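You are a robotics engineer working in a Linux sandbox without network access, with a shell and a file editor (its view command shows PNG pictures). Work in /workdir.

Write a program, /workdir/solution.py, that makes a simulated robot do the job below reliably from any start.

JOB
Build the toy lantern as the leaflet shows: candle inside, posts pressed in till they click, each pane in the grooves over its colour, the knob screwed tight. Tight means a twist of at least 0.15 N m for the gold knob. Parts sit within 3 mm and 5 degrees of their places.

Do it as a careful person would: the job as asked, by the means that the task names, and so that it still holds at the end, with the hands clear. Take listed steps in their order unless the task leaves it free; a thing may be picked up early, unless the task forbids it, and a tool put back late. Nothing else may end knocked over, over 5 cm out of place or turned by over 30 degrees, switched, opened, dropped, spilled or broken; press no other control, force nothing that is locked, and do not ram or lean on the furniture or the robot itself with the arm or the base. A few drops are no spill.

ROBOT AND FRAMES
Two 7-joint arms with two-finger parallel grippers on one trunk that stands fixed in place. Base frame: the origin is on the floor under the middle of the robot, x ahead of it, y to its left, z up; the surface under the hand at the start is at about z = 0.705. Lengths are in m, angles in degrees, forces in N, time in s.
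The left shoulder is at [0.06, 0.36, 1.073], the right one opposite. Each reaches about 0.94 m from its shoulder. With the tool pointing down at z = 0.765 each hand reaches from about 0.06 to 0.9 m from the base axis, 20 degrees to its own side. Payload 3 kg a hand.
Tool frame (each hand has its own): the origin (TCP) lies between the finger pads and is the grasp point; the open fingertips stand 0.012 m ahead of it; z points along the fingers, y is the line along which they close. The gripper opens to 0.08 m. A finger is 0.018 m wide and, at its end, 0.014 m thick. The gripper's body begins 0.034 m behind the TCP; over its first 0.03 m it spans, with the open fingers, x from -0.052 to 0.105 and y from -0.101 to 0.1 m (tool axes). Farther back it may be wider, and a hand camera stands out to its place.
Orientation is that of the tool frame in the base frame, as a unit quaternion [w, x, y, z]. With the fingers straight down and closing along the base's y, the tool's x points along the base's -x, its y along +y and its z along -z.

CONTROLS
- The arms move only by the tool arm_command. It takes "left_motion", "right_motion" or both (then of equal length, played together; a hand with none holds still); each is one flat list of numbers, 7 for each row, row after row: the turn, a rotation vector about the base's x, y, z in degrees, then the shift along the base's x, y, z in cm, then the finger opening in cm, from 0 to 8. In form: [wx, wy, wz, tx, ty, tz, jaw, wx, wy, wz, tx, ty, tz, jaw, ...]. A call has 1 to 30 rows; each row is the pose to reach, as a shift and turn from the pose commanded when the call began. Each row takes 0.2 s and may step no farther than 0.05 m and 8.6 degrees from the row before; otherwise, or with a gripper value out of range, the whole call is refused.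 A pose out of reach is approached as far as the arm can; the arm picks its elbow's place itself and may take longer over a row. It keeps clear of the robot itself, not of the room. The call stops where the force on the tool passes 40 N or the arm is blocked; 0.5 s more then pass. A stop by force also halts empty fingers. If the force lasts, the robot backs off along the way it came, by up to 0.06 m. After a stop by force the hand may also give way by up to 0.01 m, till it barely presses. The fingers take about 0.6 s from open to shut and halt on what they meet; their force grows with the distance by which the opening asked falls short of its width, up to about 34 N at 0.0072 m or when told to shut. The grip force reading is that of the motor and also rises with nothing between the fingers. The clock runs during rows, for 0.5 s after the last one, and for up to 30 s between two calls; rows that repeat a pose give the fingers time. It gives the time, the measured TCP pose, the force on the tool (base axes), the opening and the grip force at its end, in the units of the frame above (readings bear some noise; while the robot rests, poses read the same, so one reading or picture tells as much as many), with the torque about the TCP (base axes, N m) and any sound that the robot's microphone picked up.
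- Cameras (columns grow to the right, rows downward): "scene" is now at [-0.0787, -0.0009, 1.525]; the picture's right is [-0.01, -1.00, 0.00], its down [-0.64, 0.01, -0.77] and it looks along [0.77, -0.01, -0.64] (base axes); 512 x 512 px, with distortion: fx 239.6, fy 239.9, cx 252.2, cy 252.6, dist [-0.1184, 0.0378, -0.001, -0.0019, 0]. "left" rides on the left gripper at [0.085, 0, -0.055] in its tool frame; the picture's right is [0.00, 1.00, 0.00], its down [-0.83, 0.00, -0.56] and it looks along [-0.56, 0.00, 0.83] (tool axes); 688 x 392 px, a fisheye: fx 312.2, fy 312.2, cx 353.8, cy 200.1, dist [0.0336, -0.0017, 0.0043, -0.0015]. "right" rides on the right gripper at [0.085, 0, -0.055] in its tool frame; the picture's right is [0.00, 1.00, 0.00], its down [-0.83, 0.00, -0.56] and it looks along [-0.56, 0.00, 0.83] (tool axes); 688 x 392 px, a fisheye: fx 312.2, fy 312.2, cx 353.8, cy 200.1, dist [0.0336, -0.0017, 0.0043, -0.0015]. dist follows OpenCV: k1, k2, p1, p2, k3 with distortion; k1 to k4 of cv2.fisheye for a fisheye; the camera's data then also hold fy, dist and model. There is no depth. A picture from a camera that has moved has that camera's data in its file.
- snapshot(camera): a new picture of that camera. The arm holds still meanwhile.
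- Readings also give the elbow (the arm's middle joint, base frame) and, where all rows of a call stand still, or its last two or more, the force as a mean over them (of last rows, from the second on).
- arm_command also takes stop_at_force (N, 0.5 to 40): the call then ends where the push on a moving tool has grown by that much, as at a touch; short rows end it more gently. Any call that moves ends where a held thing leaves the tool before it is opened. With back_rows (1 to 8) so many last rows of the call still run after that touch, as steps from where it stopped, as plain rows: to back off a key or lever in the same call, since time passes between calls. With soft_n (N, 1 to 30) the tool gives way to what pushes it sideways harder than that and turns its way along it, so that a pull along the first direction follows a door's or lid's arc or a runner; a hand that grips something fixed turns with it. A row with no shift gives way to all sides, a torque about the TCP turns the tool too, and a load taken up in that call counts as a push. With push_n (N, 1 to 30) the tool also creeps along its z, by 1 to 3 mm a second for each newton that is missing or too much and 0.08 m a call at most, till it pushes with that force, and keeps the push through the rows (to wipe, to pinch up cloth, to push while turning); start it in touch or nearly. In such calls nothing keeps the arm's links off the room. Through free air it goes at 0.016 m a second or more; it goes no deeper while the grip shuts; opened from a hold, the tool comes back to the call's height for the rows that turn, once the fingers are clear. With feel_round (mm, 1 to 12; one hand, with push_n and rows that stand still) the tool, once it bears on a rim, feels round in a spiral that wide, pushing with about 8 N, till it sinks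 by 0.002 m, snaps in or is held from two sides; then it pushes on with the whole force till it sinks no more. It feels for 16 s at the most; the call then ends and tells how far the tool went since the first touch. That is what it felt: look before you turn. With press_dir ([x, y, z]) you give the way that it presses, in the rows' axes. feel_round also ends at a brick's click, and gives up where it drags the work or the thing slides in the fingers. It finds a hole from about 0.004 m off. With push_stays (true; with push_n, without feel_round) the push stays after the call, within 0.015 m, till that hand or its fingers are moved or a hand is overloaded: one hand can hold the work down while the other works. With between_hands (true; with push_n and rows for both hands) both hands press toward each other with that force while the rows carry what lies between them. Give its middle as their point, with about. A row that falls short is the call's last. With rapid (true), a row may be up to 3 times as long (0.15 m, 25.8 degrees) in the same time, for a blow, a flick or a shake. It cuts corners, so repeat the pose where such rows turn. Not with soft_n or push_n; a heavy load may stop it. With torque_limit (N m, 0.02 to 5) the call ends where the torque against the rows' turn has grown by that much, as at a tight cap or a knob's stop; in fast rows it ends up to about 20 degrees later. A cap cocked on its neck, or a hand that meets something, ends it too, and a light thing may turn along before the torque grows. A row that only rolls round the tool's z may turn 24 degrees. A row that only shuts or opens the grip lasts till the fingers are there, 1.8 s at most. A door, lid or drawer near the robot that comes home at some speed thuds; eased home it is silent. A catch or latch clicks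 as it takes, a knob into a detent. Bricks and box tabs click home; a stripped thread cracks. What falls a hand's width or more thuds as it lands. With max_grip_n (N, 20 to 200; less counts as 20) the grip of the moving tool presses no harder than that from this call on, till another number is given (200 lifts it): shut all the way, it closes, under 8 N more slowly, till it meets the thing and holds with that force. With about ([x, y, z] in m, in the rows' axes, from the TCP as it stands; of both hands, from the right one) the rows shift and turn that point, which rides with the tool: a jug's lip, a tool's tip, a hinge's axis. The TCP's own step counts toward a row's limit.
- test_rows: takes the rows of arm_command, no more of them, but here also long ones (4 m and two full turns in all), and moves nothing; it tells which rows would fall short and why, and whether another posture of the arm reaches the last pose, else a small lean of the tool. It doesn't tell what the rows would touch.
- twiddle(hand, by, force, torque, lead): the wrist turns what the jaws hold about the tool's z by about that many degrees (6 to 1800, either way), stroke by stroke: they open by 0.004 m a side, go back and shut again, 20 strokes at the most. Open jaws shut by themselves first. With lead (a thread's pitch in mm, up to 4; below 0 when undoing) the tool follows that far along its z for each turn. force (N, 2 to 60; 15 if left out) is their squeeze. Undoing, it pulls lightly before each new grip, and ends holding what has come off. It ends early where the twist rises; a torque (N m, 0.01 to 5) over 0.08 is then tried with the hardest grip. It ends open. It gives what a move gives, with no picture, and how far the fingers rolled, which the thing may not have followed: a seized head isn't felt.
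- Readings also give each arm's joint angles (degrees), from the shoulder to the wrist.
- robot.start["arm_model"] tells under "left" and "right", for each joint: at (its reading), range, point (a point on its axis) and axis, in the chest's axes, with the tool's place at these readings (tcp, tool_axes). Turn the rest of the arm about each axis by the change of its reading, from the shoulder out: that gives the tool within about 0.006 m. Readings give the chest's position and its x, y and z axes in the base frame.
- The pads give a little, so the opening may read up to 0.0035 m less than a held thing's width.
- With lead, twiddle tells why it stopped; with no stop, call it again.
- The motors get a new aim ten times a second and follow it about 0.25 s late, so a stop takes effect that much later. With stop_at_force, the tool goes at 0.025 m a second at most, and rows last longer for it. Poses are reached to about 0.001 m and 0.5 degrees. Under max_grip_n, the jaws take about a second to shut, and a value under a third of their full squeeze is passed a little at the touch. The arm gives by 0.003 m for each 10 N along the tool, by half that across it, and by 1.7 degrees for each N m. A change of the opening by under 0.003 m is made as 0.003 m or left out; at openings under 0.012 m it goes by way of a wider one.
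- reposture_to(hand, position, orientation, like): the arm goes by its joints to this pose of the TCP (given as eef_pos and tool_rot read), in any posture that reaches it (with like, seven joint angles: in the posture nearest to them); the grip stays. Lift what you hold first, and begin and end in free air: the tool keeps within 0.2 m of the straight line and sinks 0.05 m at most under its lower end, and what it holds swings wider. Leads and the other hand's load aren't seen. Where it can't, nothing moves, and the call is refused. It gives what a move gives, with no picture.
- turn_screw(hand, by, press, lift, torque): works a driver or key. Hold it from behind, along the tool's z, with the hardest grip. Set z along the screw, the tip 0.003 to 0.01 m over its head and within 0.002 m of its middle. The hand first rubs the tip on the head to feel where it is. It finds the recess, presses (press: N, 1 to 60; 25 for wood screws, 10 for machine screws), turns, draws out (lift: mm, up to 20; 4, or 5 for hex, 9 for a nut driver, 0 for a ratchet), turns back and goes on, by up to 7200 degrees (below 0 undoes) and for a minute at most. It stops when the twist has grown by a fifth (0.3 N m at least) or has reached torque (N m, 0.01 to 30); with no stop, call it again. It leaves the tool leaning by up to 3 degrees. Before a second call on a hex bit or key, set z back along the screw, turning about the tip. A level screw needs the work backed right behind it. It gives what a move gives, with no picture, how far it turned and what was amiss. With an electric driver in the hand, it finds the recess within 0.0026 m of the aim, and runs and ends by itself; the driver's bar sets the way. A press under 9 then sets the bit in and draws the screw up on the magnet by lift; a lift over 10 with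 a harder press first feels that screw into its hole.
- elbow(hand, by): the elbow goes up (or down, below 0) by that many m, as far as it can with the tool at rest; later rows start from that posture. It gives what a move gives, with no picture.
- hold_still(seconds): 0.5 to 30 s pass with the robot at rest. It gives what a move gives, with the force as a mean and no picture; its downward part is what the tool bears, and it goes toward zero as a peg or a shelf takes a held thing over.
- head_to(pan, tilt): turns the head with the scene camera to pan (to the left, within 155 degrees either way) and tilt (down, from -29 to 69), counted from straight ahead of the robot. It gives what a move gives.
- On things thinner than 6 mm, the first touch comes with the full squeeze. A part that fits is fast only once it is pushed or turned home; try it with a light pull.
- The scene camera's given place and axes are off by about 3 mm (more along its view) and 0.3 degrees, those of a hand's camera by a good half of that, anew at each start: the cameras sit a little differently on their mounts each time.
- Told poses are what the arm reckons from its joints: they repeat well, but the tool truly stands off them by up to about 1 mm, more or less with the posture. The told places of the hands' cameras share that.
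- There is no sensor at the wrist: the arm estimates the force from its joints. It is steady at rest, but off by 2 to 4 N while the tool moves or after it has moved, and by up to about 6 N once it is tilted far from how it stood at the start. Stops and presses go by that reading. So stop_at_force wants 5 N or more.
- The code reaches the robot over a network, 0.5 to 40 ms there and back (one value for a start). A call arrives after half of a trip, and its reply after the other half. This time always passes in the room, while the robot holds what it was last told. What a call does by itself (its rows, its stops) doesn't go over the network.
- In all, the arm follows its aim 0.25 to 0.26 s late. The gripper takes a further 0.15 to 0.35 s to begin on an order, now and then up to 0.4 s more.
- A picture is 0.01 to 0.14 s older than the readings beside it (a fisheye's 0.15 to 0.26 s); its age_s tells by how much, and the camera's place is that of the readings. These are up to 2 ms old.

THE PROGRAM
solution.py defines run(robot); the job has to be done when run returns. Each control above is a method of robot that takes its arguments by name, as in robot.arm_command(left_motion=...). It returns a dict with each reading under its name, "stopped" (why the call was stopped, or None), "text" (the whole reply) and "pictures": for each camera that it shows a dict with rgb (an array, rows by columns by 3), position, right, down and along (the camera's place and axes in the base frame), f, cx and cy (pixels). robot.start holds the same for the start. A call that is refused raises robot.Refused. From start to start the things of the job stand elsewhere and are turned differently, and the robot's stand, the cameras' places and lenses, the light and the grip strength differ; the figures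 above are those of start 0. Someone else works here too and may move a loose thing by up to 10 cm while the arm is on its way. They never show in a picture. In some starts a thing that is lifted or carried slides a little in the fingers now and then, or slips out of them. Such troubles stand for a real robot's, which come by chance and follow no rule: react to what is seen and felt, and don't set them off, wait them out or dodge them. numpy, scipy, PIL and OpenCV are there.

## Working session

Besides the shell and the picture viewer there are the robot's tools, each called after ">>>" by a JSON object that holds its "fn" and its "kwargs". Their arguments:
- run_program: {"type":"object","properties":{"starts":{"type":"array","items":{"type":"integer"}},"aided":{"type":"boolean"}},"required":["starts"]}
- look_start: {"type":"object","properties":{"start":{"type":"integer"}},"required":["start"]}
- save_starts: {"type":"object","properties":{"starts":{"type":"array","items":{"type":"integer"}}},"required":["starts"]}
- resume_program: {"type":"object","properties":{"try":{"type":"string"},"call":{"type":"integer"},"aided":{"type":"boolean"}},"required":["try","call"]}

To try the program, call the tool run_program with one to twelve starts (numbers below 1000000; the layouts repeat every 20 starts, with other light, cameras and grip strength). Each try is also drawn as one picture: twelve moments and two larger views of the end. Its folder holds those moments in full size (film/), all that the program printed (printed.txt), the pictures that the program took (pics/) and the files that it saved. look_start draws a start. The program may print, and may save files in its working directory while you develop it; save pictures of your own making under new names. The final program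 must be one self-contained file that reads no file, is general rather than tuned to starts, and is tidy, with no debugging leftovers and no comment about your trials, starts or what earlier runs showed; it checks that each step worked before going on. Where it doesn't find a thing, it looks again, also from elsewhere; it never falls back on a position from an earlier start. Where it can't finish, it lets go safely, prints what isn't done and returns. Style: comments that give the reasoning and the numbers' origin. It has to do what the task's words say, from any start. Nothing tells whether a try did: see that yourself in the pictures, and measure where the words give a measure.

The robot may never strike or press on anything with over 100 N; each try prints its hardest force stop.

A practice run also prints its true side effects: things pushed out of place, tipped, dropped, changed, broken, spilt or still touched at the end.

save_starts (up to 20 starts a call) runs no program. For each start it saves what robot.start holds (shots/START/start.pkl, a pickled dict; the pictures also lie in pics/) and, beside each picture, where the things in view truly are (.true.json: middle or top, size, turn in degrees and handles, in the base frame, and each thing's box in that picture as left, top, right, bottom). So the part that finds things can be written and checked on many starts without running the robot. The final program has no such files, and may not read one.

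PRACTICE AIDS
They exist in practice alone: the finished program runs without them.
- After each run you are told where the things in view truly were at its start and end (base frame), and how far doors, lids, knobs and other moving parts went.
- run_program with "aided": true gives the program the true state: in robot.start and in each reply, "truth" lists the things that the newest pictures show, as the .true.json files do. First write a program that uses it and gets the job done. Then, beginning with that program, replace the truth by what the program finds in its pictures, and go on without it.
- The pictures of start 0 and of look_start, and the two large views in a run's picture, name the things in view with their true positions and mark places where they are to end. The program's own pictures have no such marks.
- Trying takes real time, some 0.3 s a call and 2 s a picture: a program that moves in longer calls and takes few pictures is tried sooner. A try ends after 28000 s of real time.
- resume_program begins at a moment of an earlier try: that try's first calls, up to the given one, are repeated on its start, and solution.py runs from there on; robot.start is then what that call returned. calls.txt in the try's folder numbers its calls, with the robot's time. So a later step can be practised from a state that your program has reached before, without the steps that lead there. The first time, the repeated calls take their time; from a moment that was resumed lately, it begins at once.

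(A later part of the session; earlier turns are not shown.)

```bash
cd /workdir && cat src/e_job.py
```

```text
# ---------------------------------------------------------------- the job

SURVEY = ((0.46, 0.12), (0.66, 0.12), (0.66, 0.42), (0.46, 0.42))  # mirrored for the right hand
SURVEY_Z = 1.02  # over the leaflet, the tallest thing within reach
PITCH, TURNS = 1.25 * MM, 6  # the knob's thread: 7.5 mm from where it takes to the seat
TIGHT = 0.15  # N m, as the job asks
SCREW_GRASP = 16 * MM  # high on the knob: fingertips that slide down past its lower edge can catch there
SETTLE = 3  # rows at rest before a picture, which is up to 0.26 s older than the readings
HAND_OVER = 400  # the trouble of passing a part from hand to hand: as much as a lean of 35 degrees
LOW_ELBOW = 1.10  # at about shoulder height the elbow has swung far out, and goes on to sink to the table
SLIDE = 31 * MM  # room kept under a carried part, which may slide down the pads this far before it drops


class Job:
    def __init__(self, robot):
        self.hands = [Hand(robot, "left"), Hand(robot, "right")]
        self.scene = Scene()
        self.turned = 0  # how far the knob has run down its thread, in degrees
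        # A push keeps the light lantern from turning along with the knob (each newton is good for
        # 0.02 N m) but takes from the pads' hold on it, so each try at tightening has another.
        self.pushes = itertools.cycle((12, 9.5, 14))

    # ------------------------------------------------------------ getting about

    def cruise(self, hand, tool):
        """The TCP's height at which the hand, turned like this, and its part clear everything."""
        depth = 18 * MM - (hand_points(0.08, 0.08) @ tool[2, :3]).min()
        if hand.holds:
            points = carry(hand.grip, hand.holds.kind.points)
            depth = max(depth, SLIDE + 5 * MM - (points @ tool[2, :3]).min())
        return self.scene.top() + depth

    def fly(self, hand, target, rest=0):
        """Up, across and down, if the arm can. Tells whether it got there."""
        z = max(self.cruise(hand, hand.now), self.cruise(hand, target))
        corners = [at_height(each, z) for each in (hand.now, target) if each[2, 3] < z - MM]
        return hand.reaches(*corners, target) and hand.go(*corners, target, rest=rest)

    def park(self, hand, aside=0.42, height=SURVEY_Z):
        """Take the hand to its own side. An arm that is stuck, or whose elbow has sagged, goes by its joints."""
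        spot = tool_at([0.46, aside * hand.side, height], 0, 15)
        if not self.fly(hand, spot) or hand.elbow[2] < LOW_ELBOW:
            hand.go(at_height(hand.now, height))
            hand.reposture(spot)
        return alike(hand.now, spot, 0.02)

    def travel(self, hand, target, rest=SETTLE):
        """Fly to the target with the other hand out of the way."""
        other = self.hands[hand is self.hands[0]]
        aside = max(0.42, target[1, 3] * other.side + 0.32)
        clear = other.holds or (other.now[1, 3] * other.side > aside - 0.04 and other.now[2, 3] > SURVEY_Z - 0.03)
        if not clear and not self.park(other, aside):
            raise FellShort(other)
        if hand.elbow[2] > LOW_ELBOW and self.fly(hand, target, rest):
            return
        if not (self.park(hand) and self.fly(hand, target, rest)):  # the way may be open from there
            hand.avoid(target)
            raise FellShort(hand)

    # ------------------------------------------------------------ looking

    def pictures(self, hand, tools):
        """A view from each of these poses that the hand can reach."""
        views = []
        for tool in tools:
            with contextlib.suppress(FellShort):
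                self.travel(hand, tool)
                views.append(hand.look())
        return views

    def survey(self, attempt=0):
        """Pictures of the whole table by every empty hand, as (hand, view), each attempt from other places."""
        ahead, aside = ((0, 0), (-0.04, -0.16), (0.06, -0.08))[attempt % 3]
        views = []
        for hand in sorted(self.hands[::-1], key=lambda each: not each.holds):
            if hand.holds:
                self.park(hand)
            else:
                hand.jaw = 0.08
                tools = [tool_at([x + ahead, (y + aside) * hand.side, SURVEY_Z], 0, 15) for x, y in SURVEY]
                views += [(hand, view) for view in self.pictures(hand, tools)]
        return views

    def find_lantern(self):
        """Survey the table, from other places if need be, till the lantern is found."""
        for attempt in range(3):
            views = self.survey(attempt)
            if self.scene.find_lantern([view for _, view in views]):
                return views
        raise GiveUp("the lantern's base is not to be seen")

    def look_again(self, attempt=0):
        views = [view for _, view in self.survey(attempt)]
        self.scene.find_lantern(views)
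        self.scene.find_parts(views)

    def begin(self):
        """Find the base, measure on it how each camera sits, then find the parts."""
        views = self.find_lantern()
        for hand in self.hands[::-1]:
            for _ in range(3):
                close = self.pictures(hand, [tool_at(self.scene.base[:3, 3] + 0.14 * UP, yaw * hand.side)
                                             for yaw in (0, 45, -45)])
                base, share = calibrate(hand, close, self.scene.base) if len(close) > 1 else (None, 0)
                if share > 0.7:
                    self.scene.base = base
                    break
                hand.mount = np.zeros(6)
                views = self.find_lantern()
            else:
                raise GiveUp("the cameras could not be checked on the base")
        for hand, view in views:
            view.set_mount(hand.mount)
        views = [view for _, view in views]
        for attempt in (1, 2, None):
            if self.scene.find_parts(views) or attempt is None:
                break
            views += [view for _, view in self.survey(attempt)]
        self.scene.find_leaflet(views)
        self.scene.remember(views)

    def see_lantern(self, view, shape, shift, others=()):
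        """Update the lantern's pose from a picture. Tells whether it is there."""
        scene = self.scene
        guess = pose([*scene.base[:2, 3], BASE_Z], turn(z=yaw_of(scene.base)))
        base, share = fit(shape, guess, [view], (shift, shift, 1, 0.1, 0.1, shift / 2),
                          (12, 6, 3, 2) if shift > 2 else (4, 2), others)
        if share > 0.45:  # it stands on the table: a fit that rises further has followed a roof that is off its pins
            scene.base = at_height(base, min(base[2, 3], BASE_Z + 1.5 * MM))
        return share > 0.45

    def see_grip(self, hand, view):
        """Check how the part lies in the fingers, held upright: its weight may have drawn it down the pads."""
        part, others = hand.holds.part, self.scene.near(hand.now)
        frame = pose(view.tool[:3, 3], turn(z=hand.yaw(view.tool)))  # y along the closing line, z up
        shape = moved(part.kind.shape, inverse(frame) @ view.tool @ hand.grip)
        if part.kind is POST:  # its top, close under the gripper's body, is needed to tell how it has swung
            del view.hand[0]
        if part.kind in PANES:  # seen edge on, it shows only how it leans sideways
            found, _ = fit(shape, frame, [view], (0.3, 0.2, 0.4, 0.3, 0.2, 0.5), (4, 2), others)
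        else:
            spread = np.array([1.2, 0.4, 1, 0.3, 0.5, part.kind.period > 0])
            found, share = fit(shape, frame, [view], spread, (6, 3, 2), others)
            swings = part.kind is POST or not part.upright()  # one is long, the other was carried askew
            spread += [3 * swings, 0, 5, 0, 5 * swings, 0]
            slid, slid_share = fit(shape, frame, [view], spread, (24, 12, 6, 3, 2), others)
            if slid_share > share + 0.04:
                found = slid
        hand.grip = inverse(view.tool) @ found @ inverse(frame) @ view.tool @ hand.grip

    # ------------------------------------------------------------ picking

    def fetch(self, kind, place):
        """Take a part of this kind out of its rack or off the table, and return the hand that holds it."""
        misses = 0
        for attempt in range(12):
            parts = [part for part in self.scene.loose if part.kind is kind]
            hand, grasp = self.choose_grasp(parts, place)
            planned = grasp and grasp.tool()
            with contextlib.suppress(FellShort):  # the next choice avoids that pose
                if parts and (not grasp or misses == 2):
                    print(f"There is no room to grip the {kind.name}: it is drawn clear.")
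                    misses = 0
                    self.drag_clear(parts[attempt % len(parts)], place)
                elif grasp and self.sight(hand, grasp):
                    if not alike(planned, grasp.tool(), 12 * MM, 10) or \
                            trouble(hand, grasp.tool(), grasp, self.scene.relief(grasp.part)) >= TOO_MUCH:
                        continue  # it stands otherwise than it seemed to from afar
                    if not self.grip(hand, grasp):
                        misses += 1
                    elif holder := self.lift(hand, place):
                        return holder
                print(f"Looking for the {kind.name} again.")
                self.look_again(attempt)
        raise GiveUp(f"no {kind.name} could be found and picked up")

    def lift(self, hand, place):
        """Raise the part just gripped. Returns the hand that then holds it upright, or None if it was put back."""
        self.scene.loose.remove(hand.holds.part)
        hand.rise(24 * MM)
        holder = self.hand_on(hand, place) if hand.holds.handed_on else hand
        if not holder:
            self.put_back(hand)
        return holder

    def drag_clear(self, part, place):
        """Press on a part that the fingers can't get round, and draw it to where they can."""
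        scene = self.scene
        relief = scene.relief(part)
        presses = [Press(part, yaw) for yaw in range(0, 360, 30)]
        cost, hand, press = min(((trouble(hand, press.tool(), press, relief) + hand.intruding(press.tool()), hand, press)
                                 for hand in self.hands for press in presses), key=lambda each: each[0])
        if cost >= TOO_MUCH or not self.sight(hand, press):
            return
        scene.loose.remove(part)
        points = np.concatenate([carry(part.place, part.kind.cloud()) + 3 * MM * UP, carry(press.tool(), hand_points(0, 0))])
        # Between the trays' corners there is surely table; beyond them may be its edge, or the toys.
        spot = press.tool()[:2, 3]
        known = np.array([spot, *(corner[:2] for piece, at in sum(scene.trays.values(), []) for corner in carry(at, piece.points))])
        ends = [Part(part.kind, shifted(part.place, way)) for way in relief.open_ways(points)
                if np.all((known.min(axis=0) - MM < spot + way[:2]) & (spot + way[:2] < known.max(axis=0) + MM))]
        if ends:
            _, grasp = self.choose_grasp(ends, place)
            end, start = grasp.part if grasp else ends[len(ends) // 2], hand.now[2, 3]
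            hand.sink(shifted(press.tool(), -5 * MM * UP))
            hand.drag((end.place - part.place)[:3, 3])
            hand.go(at_height(hand.now, start), step=8 * MM)

    def choose_seat(self, hand, grasp, grip, place, relief):
        """Of the part's turns that look alike in its place, the one easiest for the hand, after its trouble."""
        kind = grasp.kind
        liked = hand.middle + 110 if kind is KNOB else None  # with room for a first stroke
        seats = [place @ pose(rotation=turn(z=yaw)) for yaw in range(0, 360, kind.period or 15)]
        tools = [shifted(self.scene.base @ each @ inverse(grip), kind.short * UP) for each in seats]
        return min(((trouble(hand, tool, grasp, relief, liked), each) for tool, each in zip(tools, seats)),
                   key=lambda each: each[0])

    def choose_grasp(self, parts, place):
        """The empty hand and its grasp on one of the parts that are easiest, both where that is and where it goes.

        Both are None if there is no room for the fingers round any of the parts."""
        at_lantern, seat_trouble = self.scene.relief(), {}
        busy = [(box(None, *each), hand.now) for hand in self.hands if hand.holds for each in hand_boxes(hand.width, hand.width)]
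        choices = [(TOO_MUCH, None, None)]
        for part in parts:
            relief = self.scene.relief(part, busy)
            for hand, grasp in itertools.product([hand for hand in self.hands if not hand.holds], part.grasps()):
                tool, key = grasp.tool(), (hand, part.upright(), grasp.lean, grasp.height)
                if key not in seat_trouble:
                    seat_trouble[key] = HAND_OVER if grasp.handed_on else \
                        self.choose_seat(hand, grasp, inverse(tool) @ part.place, place, at_lantern)[0]
                choices.append((trouble(hand, tool, grasp, relief) + hand.intruding(tool) + seat_trouble[key]
                                + HAND_OVER * grasp.shallow, hand, grasp))
        return min(choices, key=lambda each: each[0])[1:]

    def sight(self, hand, grasp):
        """Look at the part from aside, then from just over it till two looks agree. False if it is gone."""
        part, kind, tool = grasp.part, grasp.kind, grasp.tool()
        hand.jaw = grasp.opening
        if not (kind is POST and part.upright()):  # a standing post shows its turn best face on
            tool = pose(tool[:3, 3], turn(z=np.copysign(35, hand.middle - hand.yaw(tool))) @ tool[:3, :3])
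        self.travel(hand, hand.eased(backed(tool, self.cruise(hand, tool) + 15 * MM)))
        views = []
        for _ in range(4):
            before, others = part.place, self.scene.near(part.place, but=part)
            views = [*views[-1:], hand.look()]
            found, _ = refine(kind, before, views, others)
            if fit(kind.shape, found, views[-1:], slack(kind, 0.7, 1, on_floor(kind, found)), (3, 2), others)[1] < 0.5:
                return False
            part.place = found
            if len(views) > 1 and alike(before, found, 5.5 * MM, 6):
                return True
            over = drawn(grasp.tool(), part.heights().max() + 27 * MM)  # fingertips clear of it
            above = at_height(over, max(hand.now[2, 3], over[2, 3]))
            if not (hand.reaches(above, over, grasp.tool()) and hand.go(above) and hand.sink(over, 12, rest=SETTLE)):
                hand.avoid(over)
                raise FellShort(hand)
        return False

    def grip(self, hand, grasp):
        """Sink onto the part under the hand and shut the fingers. False if they miss it."""
        tool, start = grasp.tool(), hand.now[2, 3]
        hand.go(drawn(tool, start - 5 * MM), rest=1)
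        # With little to take hold of, the fingers go on till they touch the table or a rim.
        hand.sink(drawn(tool, tool[2, 3] - 5 * MM * (grasp.by_edges or grasp.shallow)), 8, rest=1)
< truncated lines 268-324 >
...e @ inverse(hand.grip))
        hand.sink(shifted(part.place @ inverse(hand.grip), -2 * MM * UP), 8)
        self.let_go(hand)
        self.scene.loose.append(part)

    def let_go(self, hand):
        """Open in two steps, so as not to flick the part, and draw the fingers off it."""
        grasp, hand.holds = hand.holds, None
        hand.set_jaw(min(hand.width + 5 * MM, 0.08))
        hand.set_jaw(grasp.opening)
        hand.rise(max(grasp.kind.top - grasp.kind.grasp, 0) + 22 * MM, rest=SETTLE)

    # ------------------------------------------------------------ putting in

    def aim(self, hand, place):
        """Bring the part over its seat, measuring the lantern and the grip on the way.

        Returns the tool's pose with the part seated, or None if it can't get there as it is held."""
        kind, scene = hand.holds.kind, self.scene
        broad = kind is ROOF  # it hides what lies under it, so it is held aside at first
        for _ in range(5):
            cost, chosen = self.choose_seat(hand, hand.holds, hand.grip, place, scene.relief())
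            if cost == np.inf:
                break

            def seated():
                return scene.base @ chosen @ inverse(hand.grip)

            high = backed(seated(), self.cruise(hand, seated()))
            aside = high[:3, 1] * np.sign(-high[:3, 1] @ hand.outward(high))
            views = self.pictures(hand, [hand.eased(shifted(high, 0.16 * broad * aside))])
            if not views:
                hand.avoid(high)
                continue
            self.see_grip(hand, views[0])
            if not self.see_lantern(views[0], scene.lantern, 6, hand.load()):
                self.find_lantern()
                continue
            hover = shifted(seated(), (kind.entry + SLIDE) * UP)
            above = at_height(hover, max(hover[2, 3], hand.now[2, 3]))
            if not (hand.reaches(above, seated()) and hand.go(above, hover, rest=SETTLE)):
                hand.avoid(hover)
                continue
            view = hand.look()
            self.see_grip(hand, view)
            if broad or self.see_lantern(view, scene.lantern, 2, hand.load()):
                return seated()
        return None

    def enter(self, hand, seated):
        """Start the part into its hole or grooves or onto the rod, feeling for it if it is blocked."""
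        kind, rim = hand.holds.kind, seated[2, 3] + hand.holds.kind.entry
        hand.clicked, self.turned = False, 0
        over = at_height(seated, rim + 2.5 * MM)
        # The joints settle up to 0.5 mm off, so the aim is mended just over the rim.
        free = hand.sink(over, 8, rest=2) and (apart(hand.now, over) < 0.4 * MM or hand.sink(over, rest=2))
        if free:
            hand.sink(at_height(seated, rim - min(kind.entry + 3 * MM, 14 * MM)))
        touch = hand.now[2, 3]
        if touch > rim + 6 * MM:  # it has slid in the fingers, and feeling round would only twist it there
            return False
        # The knob's thread stops it 3.5 mm down the rod, too little to tell without feeling round.
        entered = max(rim - {KNOB: 2, POST: 6}.get(kind, 3) * MM, touch - 2.8 * MM)
        if (touch > entered or kind is KNOB) and not hand.clicked:
            hand.play([hand.now] * 3, push_n=8, feel_round=3)
        return hand.clicked or hand.now[2, 3] <= entered

    def press_home(self, hand, seated):
        """Take a part that has entered the rest of the way down. Tells whether it may be let go."""
        kind = hand.holds.kind
        if kind is KNOB:
            self.start_thread(hand, seated)
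            return True
        end = seated[2, 3] + (kind.short or -3 * MM)
        if hand.now[2, 3] > end + 5 * MM and not hand.clicked:
            hand.sink(at_height(hand.now, end), 8)
        if kind is POST:
            for force in (12, 20, 30):
                if not hand.clicked:
                    hand.play([hand.now] * 8, push_n=force)
            return hand.clicked
        if hand.now[2, 3] > end + 5 * MM:
            hand.play([hand.now] * 10, push_n=10)
        return kind not in PANES or hand.now[2, 3] < end + kind.entry / 2  # else it may have missed a groove

    def holds_fast(self, hand, seated):
        """Draw the part back by 6 mm. If the lantern comes along with a post, or the roof with the knob,
        the part is in after all and is set down again."""
        kind, scene = hand.holds.kind, self.scene
        if kind is KNOB:
            self.start_thread(hand, seated)
        start = hand.now
        hand.unload()
        hand.go(shifted(start, 6 * MM * UP), step=4 * MM, rest=SETTLE)
        if kind not in (POST, KNOB):
            return False
        shape = scene.lantern if kind is POST else moved(ROOF.shape, seat(0, 0, 100))
        found, share = fit(shape, shifted(scene.base, 3 * MM * UP), [hand.look()], (2, 2, 4, 1, 1, 15), others=hand.load())
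        if (found @ inverse(scene.base) @ start)[2, 3] - start[2, 3] < 3 * MM and share > 0.4:
            return False
        hand.sink(shifted(start, -2 * MM * UP))
        return True

    def put_in(self, hand, place):
        """Some tries at getting the part home. If it won't go, it is put back to be taken anew.

        A post's foot finds its socket only from within its bevel, 1.5 mm. Farther off it sticks and the post
        swings between the pads, so the later tries aim a little farther from the camera, and nearer."""
        for aside in (0, 1.5, -1.5) if hand.holds.kind is POST else (0, 0):
            seated = self.aim(hand, place)
            if seated is None:
                hand.avoid(hand.holds.tool(), 0.01)
                break
            seated = shifted(seated, aside * MM * np.cross(seated[:3, 1], UP))
            if (self.enter(hand, seated) and self.press_home(hand, seated)) or self.holds_fast(hand, seated):
                return True
        self.put_back(hand)
        return False

    def take_again(self, kind, place):
        """Grip, with the tool upright, a part that stands at this place in the lantern but isn't home."""
        scene = self.scene
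        part, relief = Part(kind, scene.base @ place), scene.relief()
        hand, grasp = min(((hand, grasp) for hand in self.hands for grasp in part.grasps() if grasp.lean == 0),
                          key=lambda each: trouble(each[0], each[1].tool(), each[1], relief))
        hand.jaw = grasp.opening
        self.travel(hand, at_height(grasp.tool(), part.heights().max() + 32 * MM))
        self.see_lantern(hand.look(), scene.lantern + moved(kind.shape, place), 3)
        part.place = scene.base @ place
        if not self.grip(hand, grasp):
            raise Slipped(hand)
        return hand

    # ------------------------------------------------------------ the knob

    def start_thread(self, hand, seated):
        """Centre the knob on the rod and give it a first 40 degrees."""
        hand.go(at_height(seated, hand.now[2, 3]), push_n=6)
        self.turned -= hand.roll(-40, 8, push_n=6)

    def screw(self, hand):
        """Run the knob down its thread in strokes of the wrist, and tighten it. Tells whether it is tight."""
        seated = np.array([*hand.now[:2, 3], BASE_Z + STEPS[-1][1][2, 3] + SCREW_GRASP])
        hand.twists.clear()  # their zero drifts with the arm's posture
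        while (free := TURNS * 360 - 25 - self.turned) > 5:
            if hand.stroke() < 35:
                self.regrip(hand, seated)
            self.turned += max(-hand.roll(-min(hand.stroke(), free), push_n=6), 5)
        while len(hand.twists) < 30:  # too few to tell that zero
            self.regrip(hand, seated)
        tight = self.tighten(hand, seated, np.median(hand.twists), next(self.pushes))
        hand.play([pose(hand.now[:3, 3], turn(z=3) @ hand.now[:3, :3])] * 6, push_n=6)  # take the strain off
        hand.unload()
        return tight

    def regrip(self, hand, seated):
        """Open, turn the wrist back as far as it goes and take the knob again."""
        middle = seated + max(TURNS - self.turned / 360, 0) * PITCH * UP
        hand.unload()
        knob, hand.holds = hand.holds, None
        hand.set_jaw(knob.opening)
        hand.go(tool_at(middle + 3 * MM * UP, hand.yaw(hand.now)))
        hand.roll(hand.middle + SWING - hand.yaw(hand.now))
        hand.go(tool_at(middle, hand.middle + SWING))
        hand.holds = knob
        hand.set_jaw(0)

    def tighten(self, hand, seated, zero, push):
        """Turn on in steps of 15 degrees till the knob resists, then of 2. Tells whether it held against TIGHT.

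        Each move shifts the twist's reading by chance, by some 0.085 N m, so the mean of eight or more
        must pass TIGHT by twice its own scatter. After 30 small steps the pads or the lantern are only
        slipping, which would walk the knob out of the fingers."""
        twists = []
        while self.turned < (TURNS + 2.5) * 360 and len(twists) < 30:
            if hand.now[2, 3] < seated[2] - 2 * MM or (hand.stroke() < 80 and not twists):  # the pads have slid down
                if twists:
                    break
                self.regrip(hand, seated)
            step = 2 if twists else 15
            hand.play([pose(hand.now[:3, 3], turn(z=-step * share) @ hand.now[:3, :3]) for share in (0.5, 1, 1)], push_n=push)
            self.turned += step
            twists.append(hand.twists[-1] - zero)
            if np.mean(twists) < 0.6 * TIGHT:  # it still runs freely
                twists = []
            if self.turned > TURNS * 360 + 35 and \
                    any(np.mean(twists[-n:]) > TIGHT + 2 * 0.085 / n ** 0.5 for n in range(8, len(twists) + 1)):
                return True
        return False

    # ------------------------------------------------------------ checking

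    def inspect(self, hand, kind, place):
        """How high the part stands over its seat, or None if it isn't there, seen from up to three sides."""
        scene = self.scene
        seat_now = scene.base @ place
        x, y = (seat_now - scene.base)[:2, 3]
        # A pane has been seen edge on so far: it is looked at from across the lantern.
        yaws = np.degrees(np.arctan2(y, x)) + np.array([-40, 40]) if kind in PANES else hand.middle + np.array([0, 90])
        height = max(seat_now[2, 3] + kind.top + 42 * MM, self.cruise(hand, tool_at(UP, 0)))
        liked = (hand.yaw(hand.now) + hand.middle) / 2
        tools = sorted((tool_at([*seat_now[:2, 3], height], yaw) for yaw in yaws), key=lambda each: abs(hand.yaw(each) - liked))
        for tool in [None] * bool(kind not in PANES and apart(hand.now, seat_now) < 30 * MM) + tools:
            for view in [hand.look()] if tool is None else self.pictures(hand, [tool]):
                self.see_lantern(view, scene.lantern + moved(kind.shape, place), 3)
                want, fits = scene.base @ place, []
                for gap in np.arange(0, kind.entry + MM, 7 * MM):
                    if not fits or fits[0][1] < 0.8:
                        fits.append(fit(kind.shape, shifted(want, gap * UP), [view], (0.5, 0.5, 3, 0.3, 0.3, 0.3),
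                                        others=scene.near(want)))
                found, share = max(fits, key=lambda each: each[1] + 0.1 * (each is fits[0]))
                if share > 0.5 and apart(found, want) < 3 * MM:
                    return found[2, 3] - want[2, 3]
        return 0.0 if kind is POST and hand.clicked else None  # the click tells enough

    def trace(self, hand, kind, place):
        """How high the part that the hand let go or lost stands over its seat, or None if it is elsewhere."""
        scene = self.scene
        near = apart(hand.now, scene.base @ place) < 30 * MM  # else it can't have dropped into its place
        gap = self.inspect(hand, kind, place) if near else None
        if gap is None:
            print(f"The {kind.name} is not seen in its place: looking for it.")
            self.look_again()
            if near and scene.lacks(kind):  # it may be the lantern that has shifted
                gap = self.inspect(hand, kind, place)
        return gap

    def work_on(self, hand, place, gap, spiral):
        """Press or screw on a part that was taken again so high over its seat. Tells whether that ended well."""
        if hand.holds.kind is KNOB:
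            self.turned = min(self.turned, (TURNS + 1.5 - gap / PITCH) * 360)  # the gap is known to 1.5 turns
            return self.screw(hand)
        hand.clicked = False
        hand.play([hand.now] * 3, push_n=10, feel_round=spiral)
        self.press_home(hand, self.scene.base @ place @ inverse(hand.grip))
        hand.unload()
        return True

    def build_in(self, kind, place):
        """Fetch a part of this kind, put it into its place and work on it, till it is seen to sit there."""
        gap, spirals = None, [3, 6, 9]
        for _ in range(9):
            try:
                if gap is None:
                    hand = self.fetch(kind, place)
                    if not self.put_in(hand, place):
                        continue
                    # A leaning hand can't screw: it lets go, and the knob is taken again.
                    done = kind is not KNOB or (tilt_of(hand.now) > 178 and self.screw(hand))
                else:
                    hand = self.take_again(kind, shifted(place, max(gap, 0) * UP))
                    done = self.work_on(hand, place, gap, spirals.pop(0))
                self.let_go(hand)
            except Slipped as slip:
                print(f"The {kind.name} slipped out of the fingers.")
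                hand, done = slip.args[0], kind not in (POST, KNOB)
                hand.clicked = False
                hand.set_jaw(min(kind.width + 18 * MM, 0.08))
            gap = self.trace(hand, kind, place)
            if gap is not None and done and gap < 2.5 * MM:
                self.scene.add(kind, place)
                return
            if gap is not None and (not spirals or (kind is KNOB and done)):
                break
        if gap is None:
            raise GiveUp(f"the {kind.name} doesn't stay in the fingers or won't go into its place")
        raise GiveUp(f"the {kind.name} is in its place, but " + ("won't go home" if done else "doesn't prove tight"))

    def build(self):
        self.begin()
        while self.scene.todo:
            self.build_in(*self.scene.next_step())

    def clear_away(self):
        """Put down what is still held, and take both hands away."""
        for hand in self.hands:
            with contextlib.suppress(FellShort, Slipped):
                if hand.holds:
                    self.put_back(hand)
            self.park(hand)


def run(robot):
    job = Job(robot)
    try:
        job.build()
        print("The lantern is built and its knob is tight.")
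    except (GiveUp, robot.Refused) as reason:
        missing = ", ".join(kind.name for kind, _ in job.scene.todo)
        print(f"Not finished: {reason}. Not built in: {missing}.")
    job.clear_away()
```

```bash
cd /workdir && cat src/c_hand.py
```

```text
# ---------------------------------------------------------------- moving

class Slipped(Exception):
    """The part is no longer in the fingers of the hand that is named."""


class GiveUp(Exception):
    """The job can't be finished; the message says why."""


class FellShort(GiveUp):
    """The arm could not get to where it was sent."""

    def __init__(self, hand):
        super().__init__(f"the {hand.name} arm can't get to where it is needed")


# How far from the shoulder, seen from above, the wrist is at ease. Nearer, the elbow folds up to
# its stop (at 0.30 m) when the wrist passes shoulder height; at 0.80 m the arm is straight.
NEAREST, FARTHEST, STRETCHED = 0.345, 0.765, 0.80
SWING = 145  # degrees that the tool is turned to either side of its middle yaw; the last joint allows 164
TOO_MUCH = 5000  # trouble, as counted further down, that rules a grasp out


class Hand:
    """One arm with its gripper and camera. Poses are the tool's, in the base frame."""

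    def __init__(self, robot, name):
        self.robot, self.name = robot, name
        self.side = 1 if name == "left" else -1
        self.middle = -75 * self.side  # the yaw in the middle of the last joint's range
        self.mount = np.zeros(6)  # how the camera truly sits against its told place
        self.jaw = 0.08
        self.holds = None  # the grasp on the part in the fingers
        self.grip = None  # that part's pose in the tool frame
        self.clicked = False  # whether a click was heard since this was last cleared
        self.avoided = []  # poses that didn't work out, each with the distance to keep from it
        self.twists = []  # the readings of the torque about the vertical
        self.usual = list(robot.start[name + "_joint angles"])  # elbow up
        self.take_in(robot.start)

    def take_in(self, reply):
        w, x, y, z = reply[self.name + "_tool_rot"]
        self.now = pose(reply[self.name + "_eef_pos"], Rotation.from_quat([x, y, z, w]).as_matrix())
        self.force = np.array(reply[self.name + "_ft_force"])
        self.twists.append(reply[self.name + "_torque"][2])
        self.width = reply[self.name + "_grip_width"]
        self.elbow = np.array(reply[self.name + "_elbow"])
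        self.halted = bool(reply.get("stopped")) or "out of reach" in reply["text"]
        self.listen(reply)
        if self.holds and self.width < self.holds.width / 3:
            self.holds = None
            raise Slipped(self)

    def listen(self, reply):
        self.clicked |= "snap" in reply["text"] or "click" in reply["text"]

    def avoid(self, tool, distance=0.12):
        """Note a pose that was out of reach or blocked, so that others are preferred to it."""
        self.avoided.append((tool, distance))

    def load(self):
        """The pieces of the part in the fingers, as (piece, pose)."""
        return placed(self.holds.kind.shape, self.now @ self.grip) if self.holds else []

    def yaw(self, tool):
        """The tool's turn about the vertical (0: camera toward the robot), without a jump
        within the last joint's range."""
        closing = tool[:3, 1]
        return self.middle + wrap(np.degrees(np.arctan2(-closing[0], closing[1])) - self.middle)

    def stroke(self):
        """How many degrees the tool can still turn clockwise, seen from above."""
        return self.yaw(self.now) - self.middle + SWING

    def outward(self, tool, shoulder=1):
        """From the own shoulder (-1: the other) to the wrist, 0.21 m behind the TCP, seen from above."""
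        return (carry(tool, -0.21 * UP) - [0.06, 0.36 * self.side * shoulder, 0]) * [1, 1, 0]

    def intruding(self, tool):
        """The trouble of working on the other hand's side, which may well reach the same part."""
        inward = -self.side * tool[1, 3]
        return 200 * (inward > 0.03) + 100 * inward

    def eased(self, tool, least=NEAREST, most=FARTHEST):
        """The pose, shifted toward the shoulder or away from it as far as the arm needs."""
        outward = self.outward(tool)
        distance = np.linalg.norm(outward)
        return shifted(tool, unit(outward) * (np.clip(distance, least, most) - distance))

    def motion(self, poses):
        """These poses as the rows of a call. A turn runs on past 180 degrees without a jump."""
        rows, last = [], np.zeros(3)
        for each in poses:
            short = turn_of(each[:3, :3] @ self.now[:3, :3].T)
            last = min(short, short - 360 * unit(short), key=lambda way: np.linalg.norm(way - last))
            rows += [*last, *(100 * (each[:3, 3] - self.now[:3, 3])), 100 * self.jaw]
        return {self.name + "_motion": [round(float(value), 4) for value in rows]}

    def play(self, poses, **options):
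        """One arm_command through these poses, a row each. Pushes go straight down."""
        if "push_n" in options and tilt_of(self.now) < 178:
            options["press_dir"] = [0, 0, -1]
        self.take_in(self.robot.arm_command(**self.motion(poses), **options))

    def line(self, start, end, step):
        """Poses from start to end, at most step and 8 degrees apart: straight, but round the shoulder."""
        swing = self.yaw(end) - self.yaw(start)
        lean = turn_of((turn(z=swing) @ start[:3, :3]).T @ end[:3, :3])
        least = min(NEAREST, *np.linalg.norm([self.outward(start), self.outward(end)], axis=1))
        for count in itertools.count(int((abs(swing) + np.linalg.norm(lean)) / 8) + 1):
            poses = [pose(start[:3, 3] + s * (end - start)[:3, 3], turn(z=s * swing) @ start[:3, :3] @ turn(*(s * lean)))
                     for s in np.linspace(0, 1, count + 1)]
            poses = [self.eased(each, least, np.inf) for each in poses]
            if np.linalg.norm(np.diff(poses, axis=0)[:, :3, 3], axis=1).max() <= step or count > 100:
                return poses[1:]

    def path(self, targets, step=0.04):
        return [each for start, end in zip((self.now, *targets), targets) for each in self.line(start, end, step)]

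    def reaches(self, *targets):
        """Whether the arm can go through the targets, asked without moving."""
        poses = self.path(targets)
        poses = poses[::-((len(poses) + 29) // 30)][::-1]  # a test takes 30 rows too, but longer ones
        return "fall short" not in self.robot.test_rows(**self.motion(poses))["text"]

    def reposture(self, tool):
        """By the joints to this pose in free air, with the elbow up."""
        x, y, z, w = Rotation.from_matrix(tool[:3, :3]).as_quat()
        with contextlib.suppress(self.robot.Refused):
            self.take_in(self.robot.reposture_to(hand=self.name, position=tool[:3, 3].tolist(),
                                                 orientation=[w, x, y, z], like=self.usual))

    def go(self, *targets, step=0.04, rest=0, **options):
        """Through the targets, then so many rows at rest. Tells whether the tool got there."""
        poses = self.path(targets, step) + [targets[-1]] * rest
        # A call takes 30 rows, and its turns must stay well under 180 degrees.
        for chunk in np.array_split(np.array(poses), (len(poses) + 19) // 20):
            self.play(chunk, **options)
            if self.halted:
                return False
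        return True

    def rise(self, height, **options):
        return self.go(shifted(self.now, height * UP), step=8 * MM, **options)

    def unload(self):
        """Take back a push, which leaves the arm's aim 0.55 mm deeper for each newton."""
        self.rise(MM + max(self.force[2], 0) * 0.55 * MM)

    def sink(self, target, force=5, **options):
        """Down to the target, slowly, unless the tool touches something. Tells whether it got there."""
        return self.go(target, step=(2 if force <= 5 else 5) * MM, stop_at_force=force, **options)

    def drag(self, way):
        """Draw along what the tool rests on, in short pulls: fingers that slide off it would take the tray along."""
        self.play([self.now] * 3, push_n=7)
        level, count = self.now[2, 3], int(np.linalg.norm(way) / (12 * MM)) + 1
        for _ in range(count):
            if not self.go(shifted(self.now, way / count), step=3 * MM, push_n=7) or self.now[2, 3] < level - 2 * MM:
                break

    def roll(self, degrees, step=23, **options):
        """Turn about the vertical on the spot. Returns how far the tool really turned."""
        start, left = self.yaw(self.now), degrees
        while abs(left) > 0.5:
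            part = np.clip(left, -25 * step, 25 * step).clip(-160, 160)
            shares = np.arange(1, np.ceil(abs(part) / step) + 1) / np.ceil(abs(part) / step)
            left -= part
            self.play([pose(self.now[:3, 3], turn(z=s * part) @ self.now[:3, :3]) for s in shares], **options)
            if self.halted:
                break
        return self.yaw(self.now) - start

    def set_jaw(self, opening):
        self.jaw = opening
        self.play([self.now])

    def look(self):
        reply = self.robot.snapshot(camera=self.name)
        self.listen(reply)
        view = View(reply["pictures"][self.name], self.width, self.mount)
        self.now = view.tool  # told ten times finer than in the readings
        return view


def tool_at(position, yaw, lean=0):
    """The tool pointing down, or leaning about its closing line (above 0: away from its camera)."""
    return pose(position, turn(z=yaw) @ turn(y=lean) @ DOWN)


def at_height(tool, z):
    return shifted(tool, (z - tool[2, 3]) * UP)


def backed(tool, z):
    """The tool drawn back along its own axis to this height, so that it keeps its target in view."""
    return shifted(tool, tool[:3, 2] * (z - tool[2, 3]) / tool[2, 2])


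def drawn(tool, z):
    """The tool at this height, moved as steeply as it can be while a part slides between its fingers."""
    way = UP - tool[2, 1] * tool[:3, 1]
    return shifted(tool, way * (z - tool[2, 3]) / way[2])


def calibrate(hand, views, base):
    """Find how the hand's camera really sits, from views of the base with the tool turned.

    The cameras sit about 2 mm and 0.2 degrees off; the base lies level on the table."""
    edges = []
    for view in views:
        place, _ = fit(BASE.shape, base, [view], (10, 10, 5, 1, 1, 5))
        found = match_edges(view, BASE.shape, place, 2, ())
        edges.append(found[found[:, 7] > 0])
    base = pose([*base[:2, 3], BASE_Z], turn(z=yaw_of(base)))

    def residuals(x):
        return np.concatenate([misses(view, each, base @ nudge(x[:6]), view.told @ nudge(x[6:]))
                               for view, each in zip(views, edges)])

    x = np.zeros(12)
    spread = np.array([10 * MM, 10 * MM, 0.7 * MM, 0.1, 0.1, 5, 2 * MM, 2 * MM, 2 * MM, 0.2, 0.2, 0.2])
    for scale in (5, 1, 0.5):
        x = robust_solve(residuals, x, spread, scale)
    hand.mount = x[6:]
    return base @ nudge(x[:6]), np.mean(np.abs(residuals(x)) < 1)


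# ---------------------------------------------------------------- keeping clear

def hand_boxes(shut, opened):
    """Gripper, its motor, camera, wrist, and the fingers on their way between two openings, as x, y and z
    ranges in mm (tool frame)."""
    boxes = [((-32, 32), (-102, 102), (-70, -34)), ((-54, -20), (-19, 19), (-85, -44)),
             ((30, 113), (-16, 16), (-85, -48)), ((-50, 50), (-50, 50), (-130, -110)),
             ((-88, 88), (-88, 88), (-190, -180))]
    inner, outer = shut / MM / 2, opened / MM / 2
    for side in (-1, 1):
        boxes += [((-10, 10), (side * inner, side * (outer + 14)), (-10, 12)),
                  ((-12, 12), (side * inner, side * (outer + 27)), (-34, -10))]
    return boxes


@functools.cache
def hand_points(shut, opened):
    """Points 7 mm apart throughout those boxes."""
    return MM * np.concatenate([np.stack(np.meshgrid(*[np.linspace(a, b, int(abs(b - a) / 7) + 2) for a, b in each]),
                                         axis=-1).reshape(-1, 3) for each in hand_boxes(shut, opened)])


class Relief:
    """How high things stand round a point of the table, in 2 mm cells."""

    def __init__(self, things, middle):
        self.corner = middle[:2] - 0.3
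        self.heights = np.full((300, 300), TABLE_Z, np.float32)
        for piece, place in things:
            points = carry(place, piece.points)
            covered = cv2.fillConvexPoly(np.zeros((300, 300), np.uint8), cv2.convexHull(self.cells(points)), 1)
            rows, columns = np.nonzero(covered)
            faces = piece.faces @ inverse(place)
            faces = faces[faces[:, 2] > 0.2]  # those that look upward; steeper ones count as walls
            tops = -((np.column_stack([columns, rows]) * 2 * MM + self.corner) @ faces[:, :2].T + faces[:, 3]) / faces[:, 2]
            self.heights[rows, columns] = np.maximum(self.heights[rows, columns], tops.min(axis=1, initial=points[:, 2].max()))
        self.grown = {}

    def cells(self, points):
        return ((points[:, :2] - self.corner) / (2 * MM)).round().astype(np.int32)

    def touched(self, points, margin):
        """Which points would touch something if they were off sideways by so many mm."""
        if margin not in self.grown:
            disc = cv2.getStructuringElement(cv2.MORPH_ELLIPSE, (margin + 1, margin + 1))
            self.grown[margin] = cv2.dilate(self.heights, disc)
        columns, rows = self.cells(points).clip(0, 299).T
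        return points[:, 2] < self.grown[margin][rows, columns] + 1.5 * MM

    def room(self, points):
        """How many mm (up to 16) the points may be off sideways and still clear everything, or None."""
        return next((margin for margin in (16, 10, 6, 2, 0) if not self.touched(points, margin).any()), None)

    def open_ways(self, points):
        """The level shifts, up to 0.12 m, on which these points meet nothing that they don't touch already."""
        points = points[~self.touched(points, 0)]
        for yaw in range(0, 360, 15):
            for length in range(3, 121, 3):
                way = length * MM * turn(z=yaw)[:, 0]
                if self.touched(points + way, 0).any():
                    break
                if length in (15, 30, 54, 84, 120):
                    yield way


def trouble(hand, tool, grasp, relief, liked=None):
    """How awkward it is to sink to this pose from above, in degrees of wrist turn.

    Best is a pose with room round it, within easy reach, upright and near the yaw liked (else with
    the camera toward the robot)."""
    yaw = hand.yaw(tool)
    own, other = (np.linalg.norm(hand.outward(tool, shoulder)) for shoulder in (1, -1))
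    room = relief.room(carry(tool, hand_points(grasp.width, grasp.opening)))
    crowding = {16: 0, 10: 60, 6: 160, 2: 400, 0: TOO_MUCH, None: np.inf}[room]
    strain = abs(yaw - (hand.middle / 3 if liked is None else liked)) + 1000 * (abs(yaw - hand.middle) > 150)
    reach = 25 * max(NEAREST - min(own, other), own - FARTHEST, 0) / MM + TOO_MUCH * (own > STRETCHED)
    failed = any(alike(tool, at_height(each, tool[2, 3]), distance, 40) for each, distance in hand.avoided)
    lean = 180 - tilt_of(tool)
    return crowding + strain + reach + 10 * lean + lean ** 2 / 20 + 2000 * failed
```

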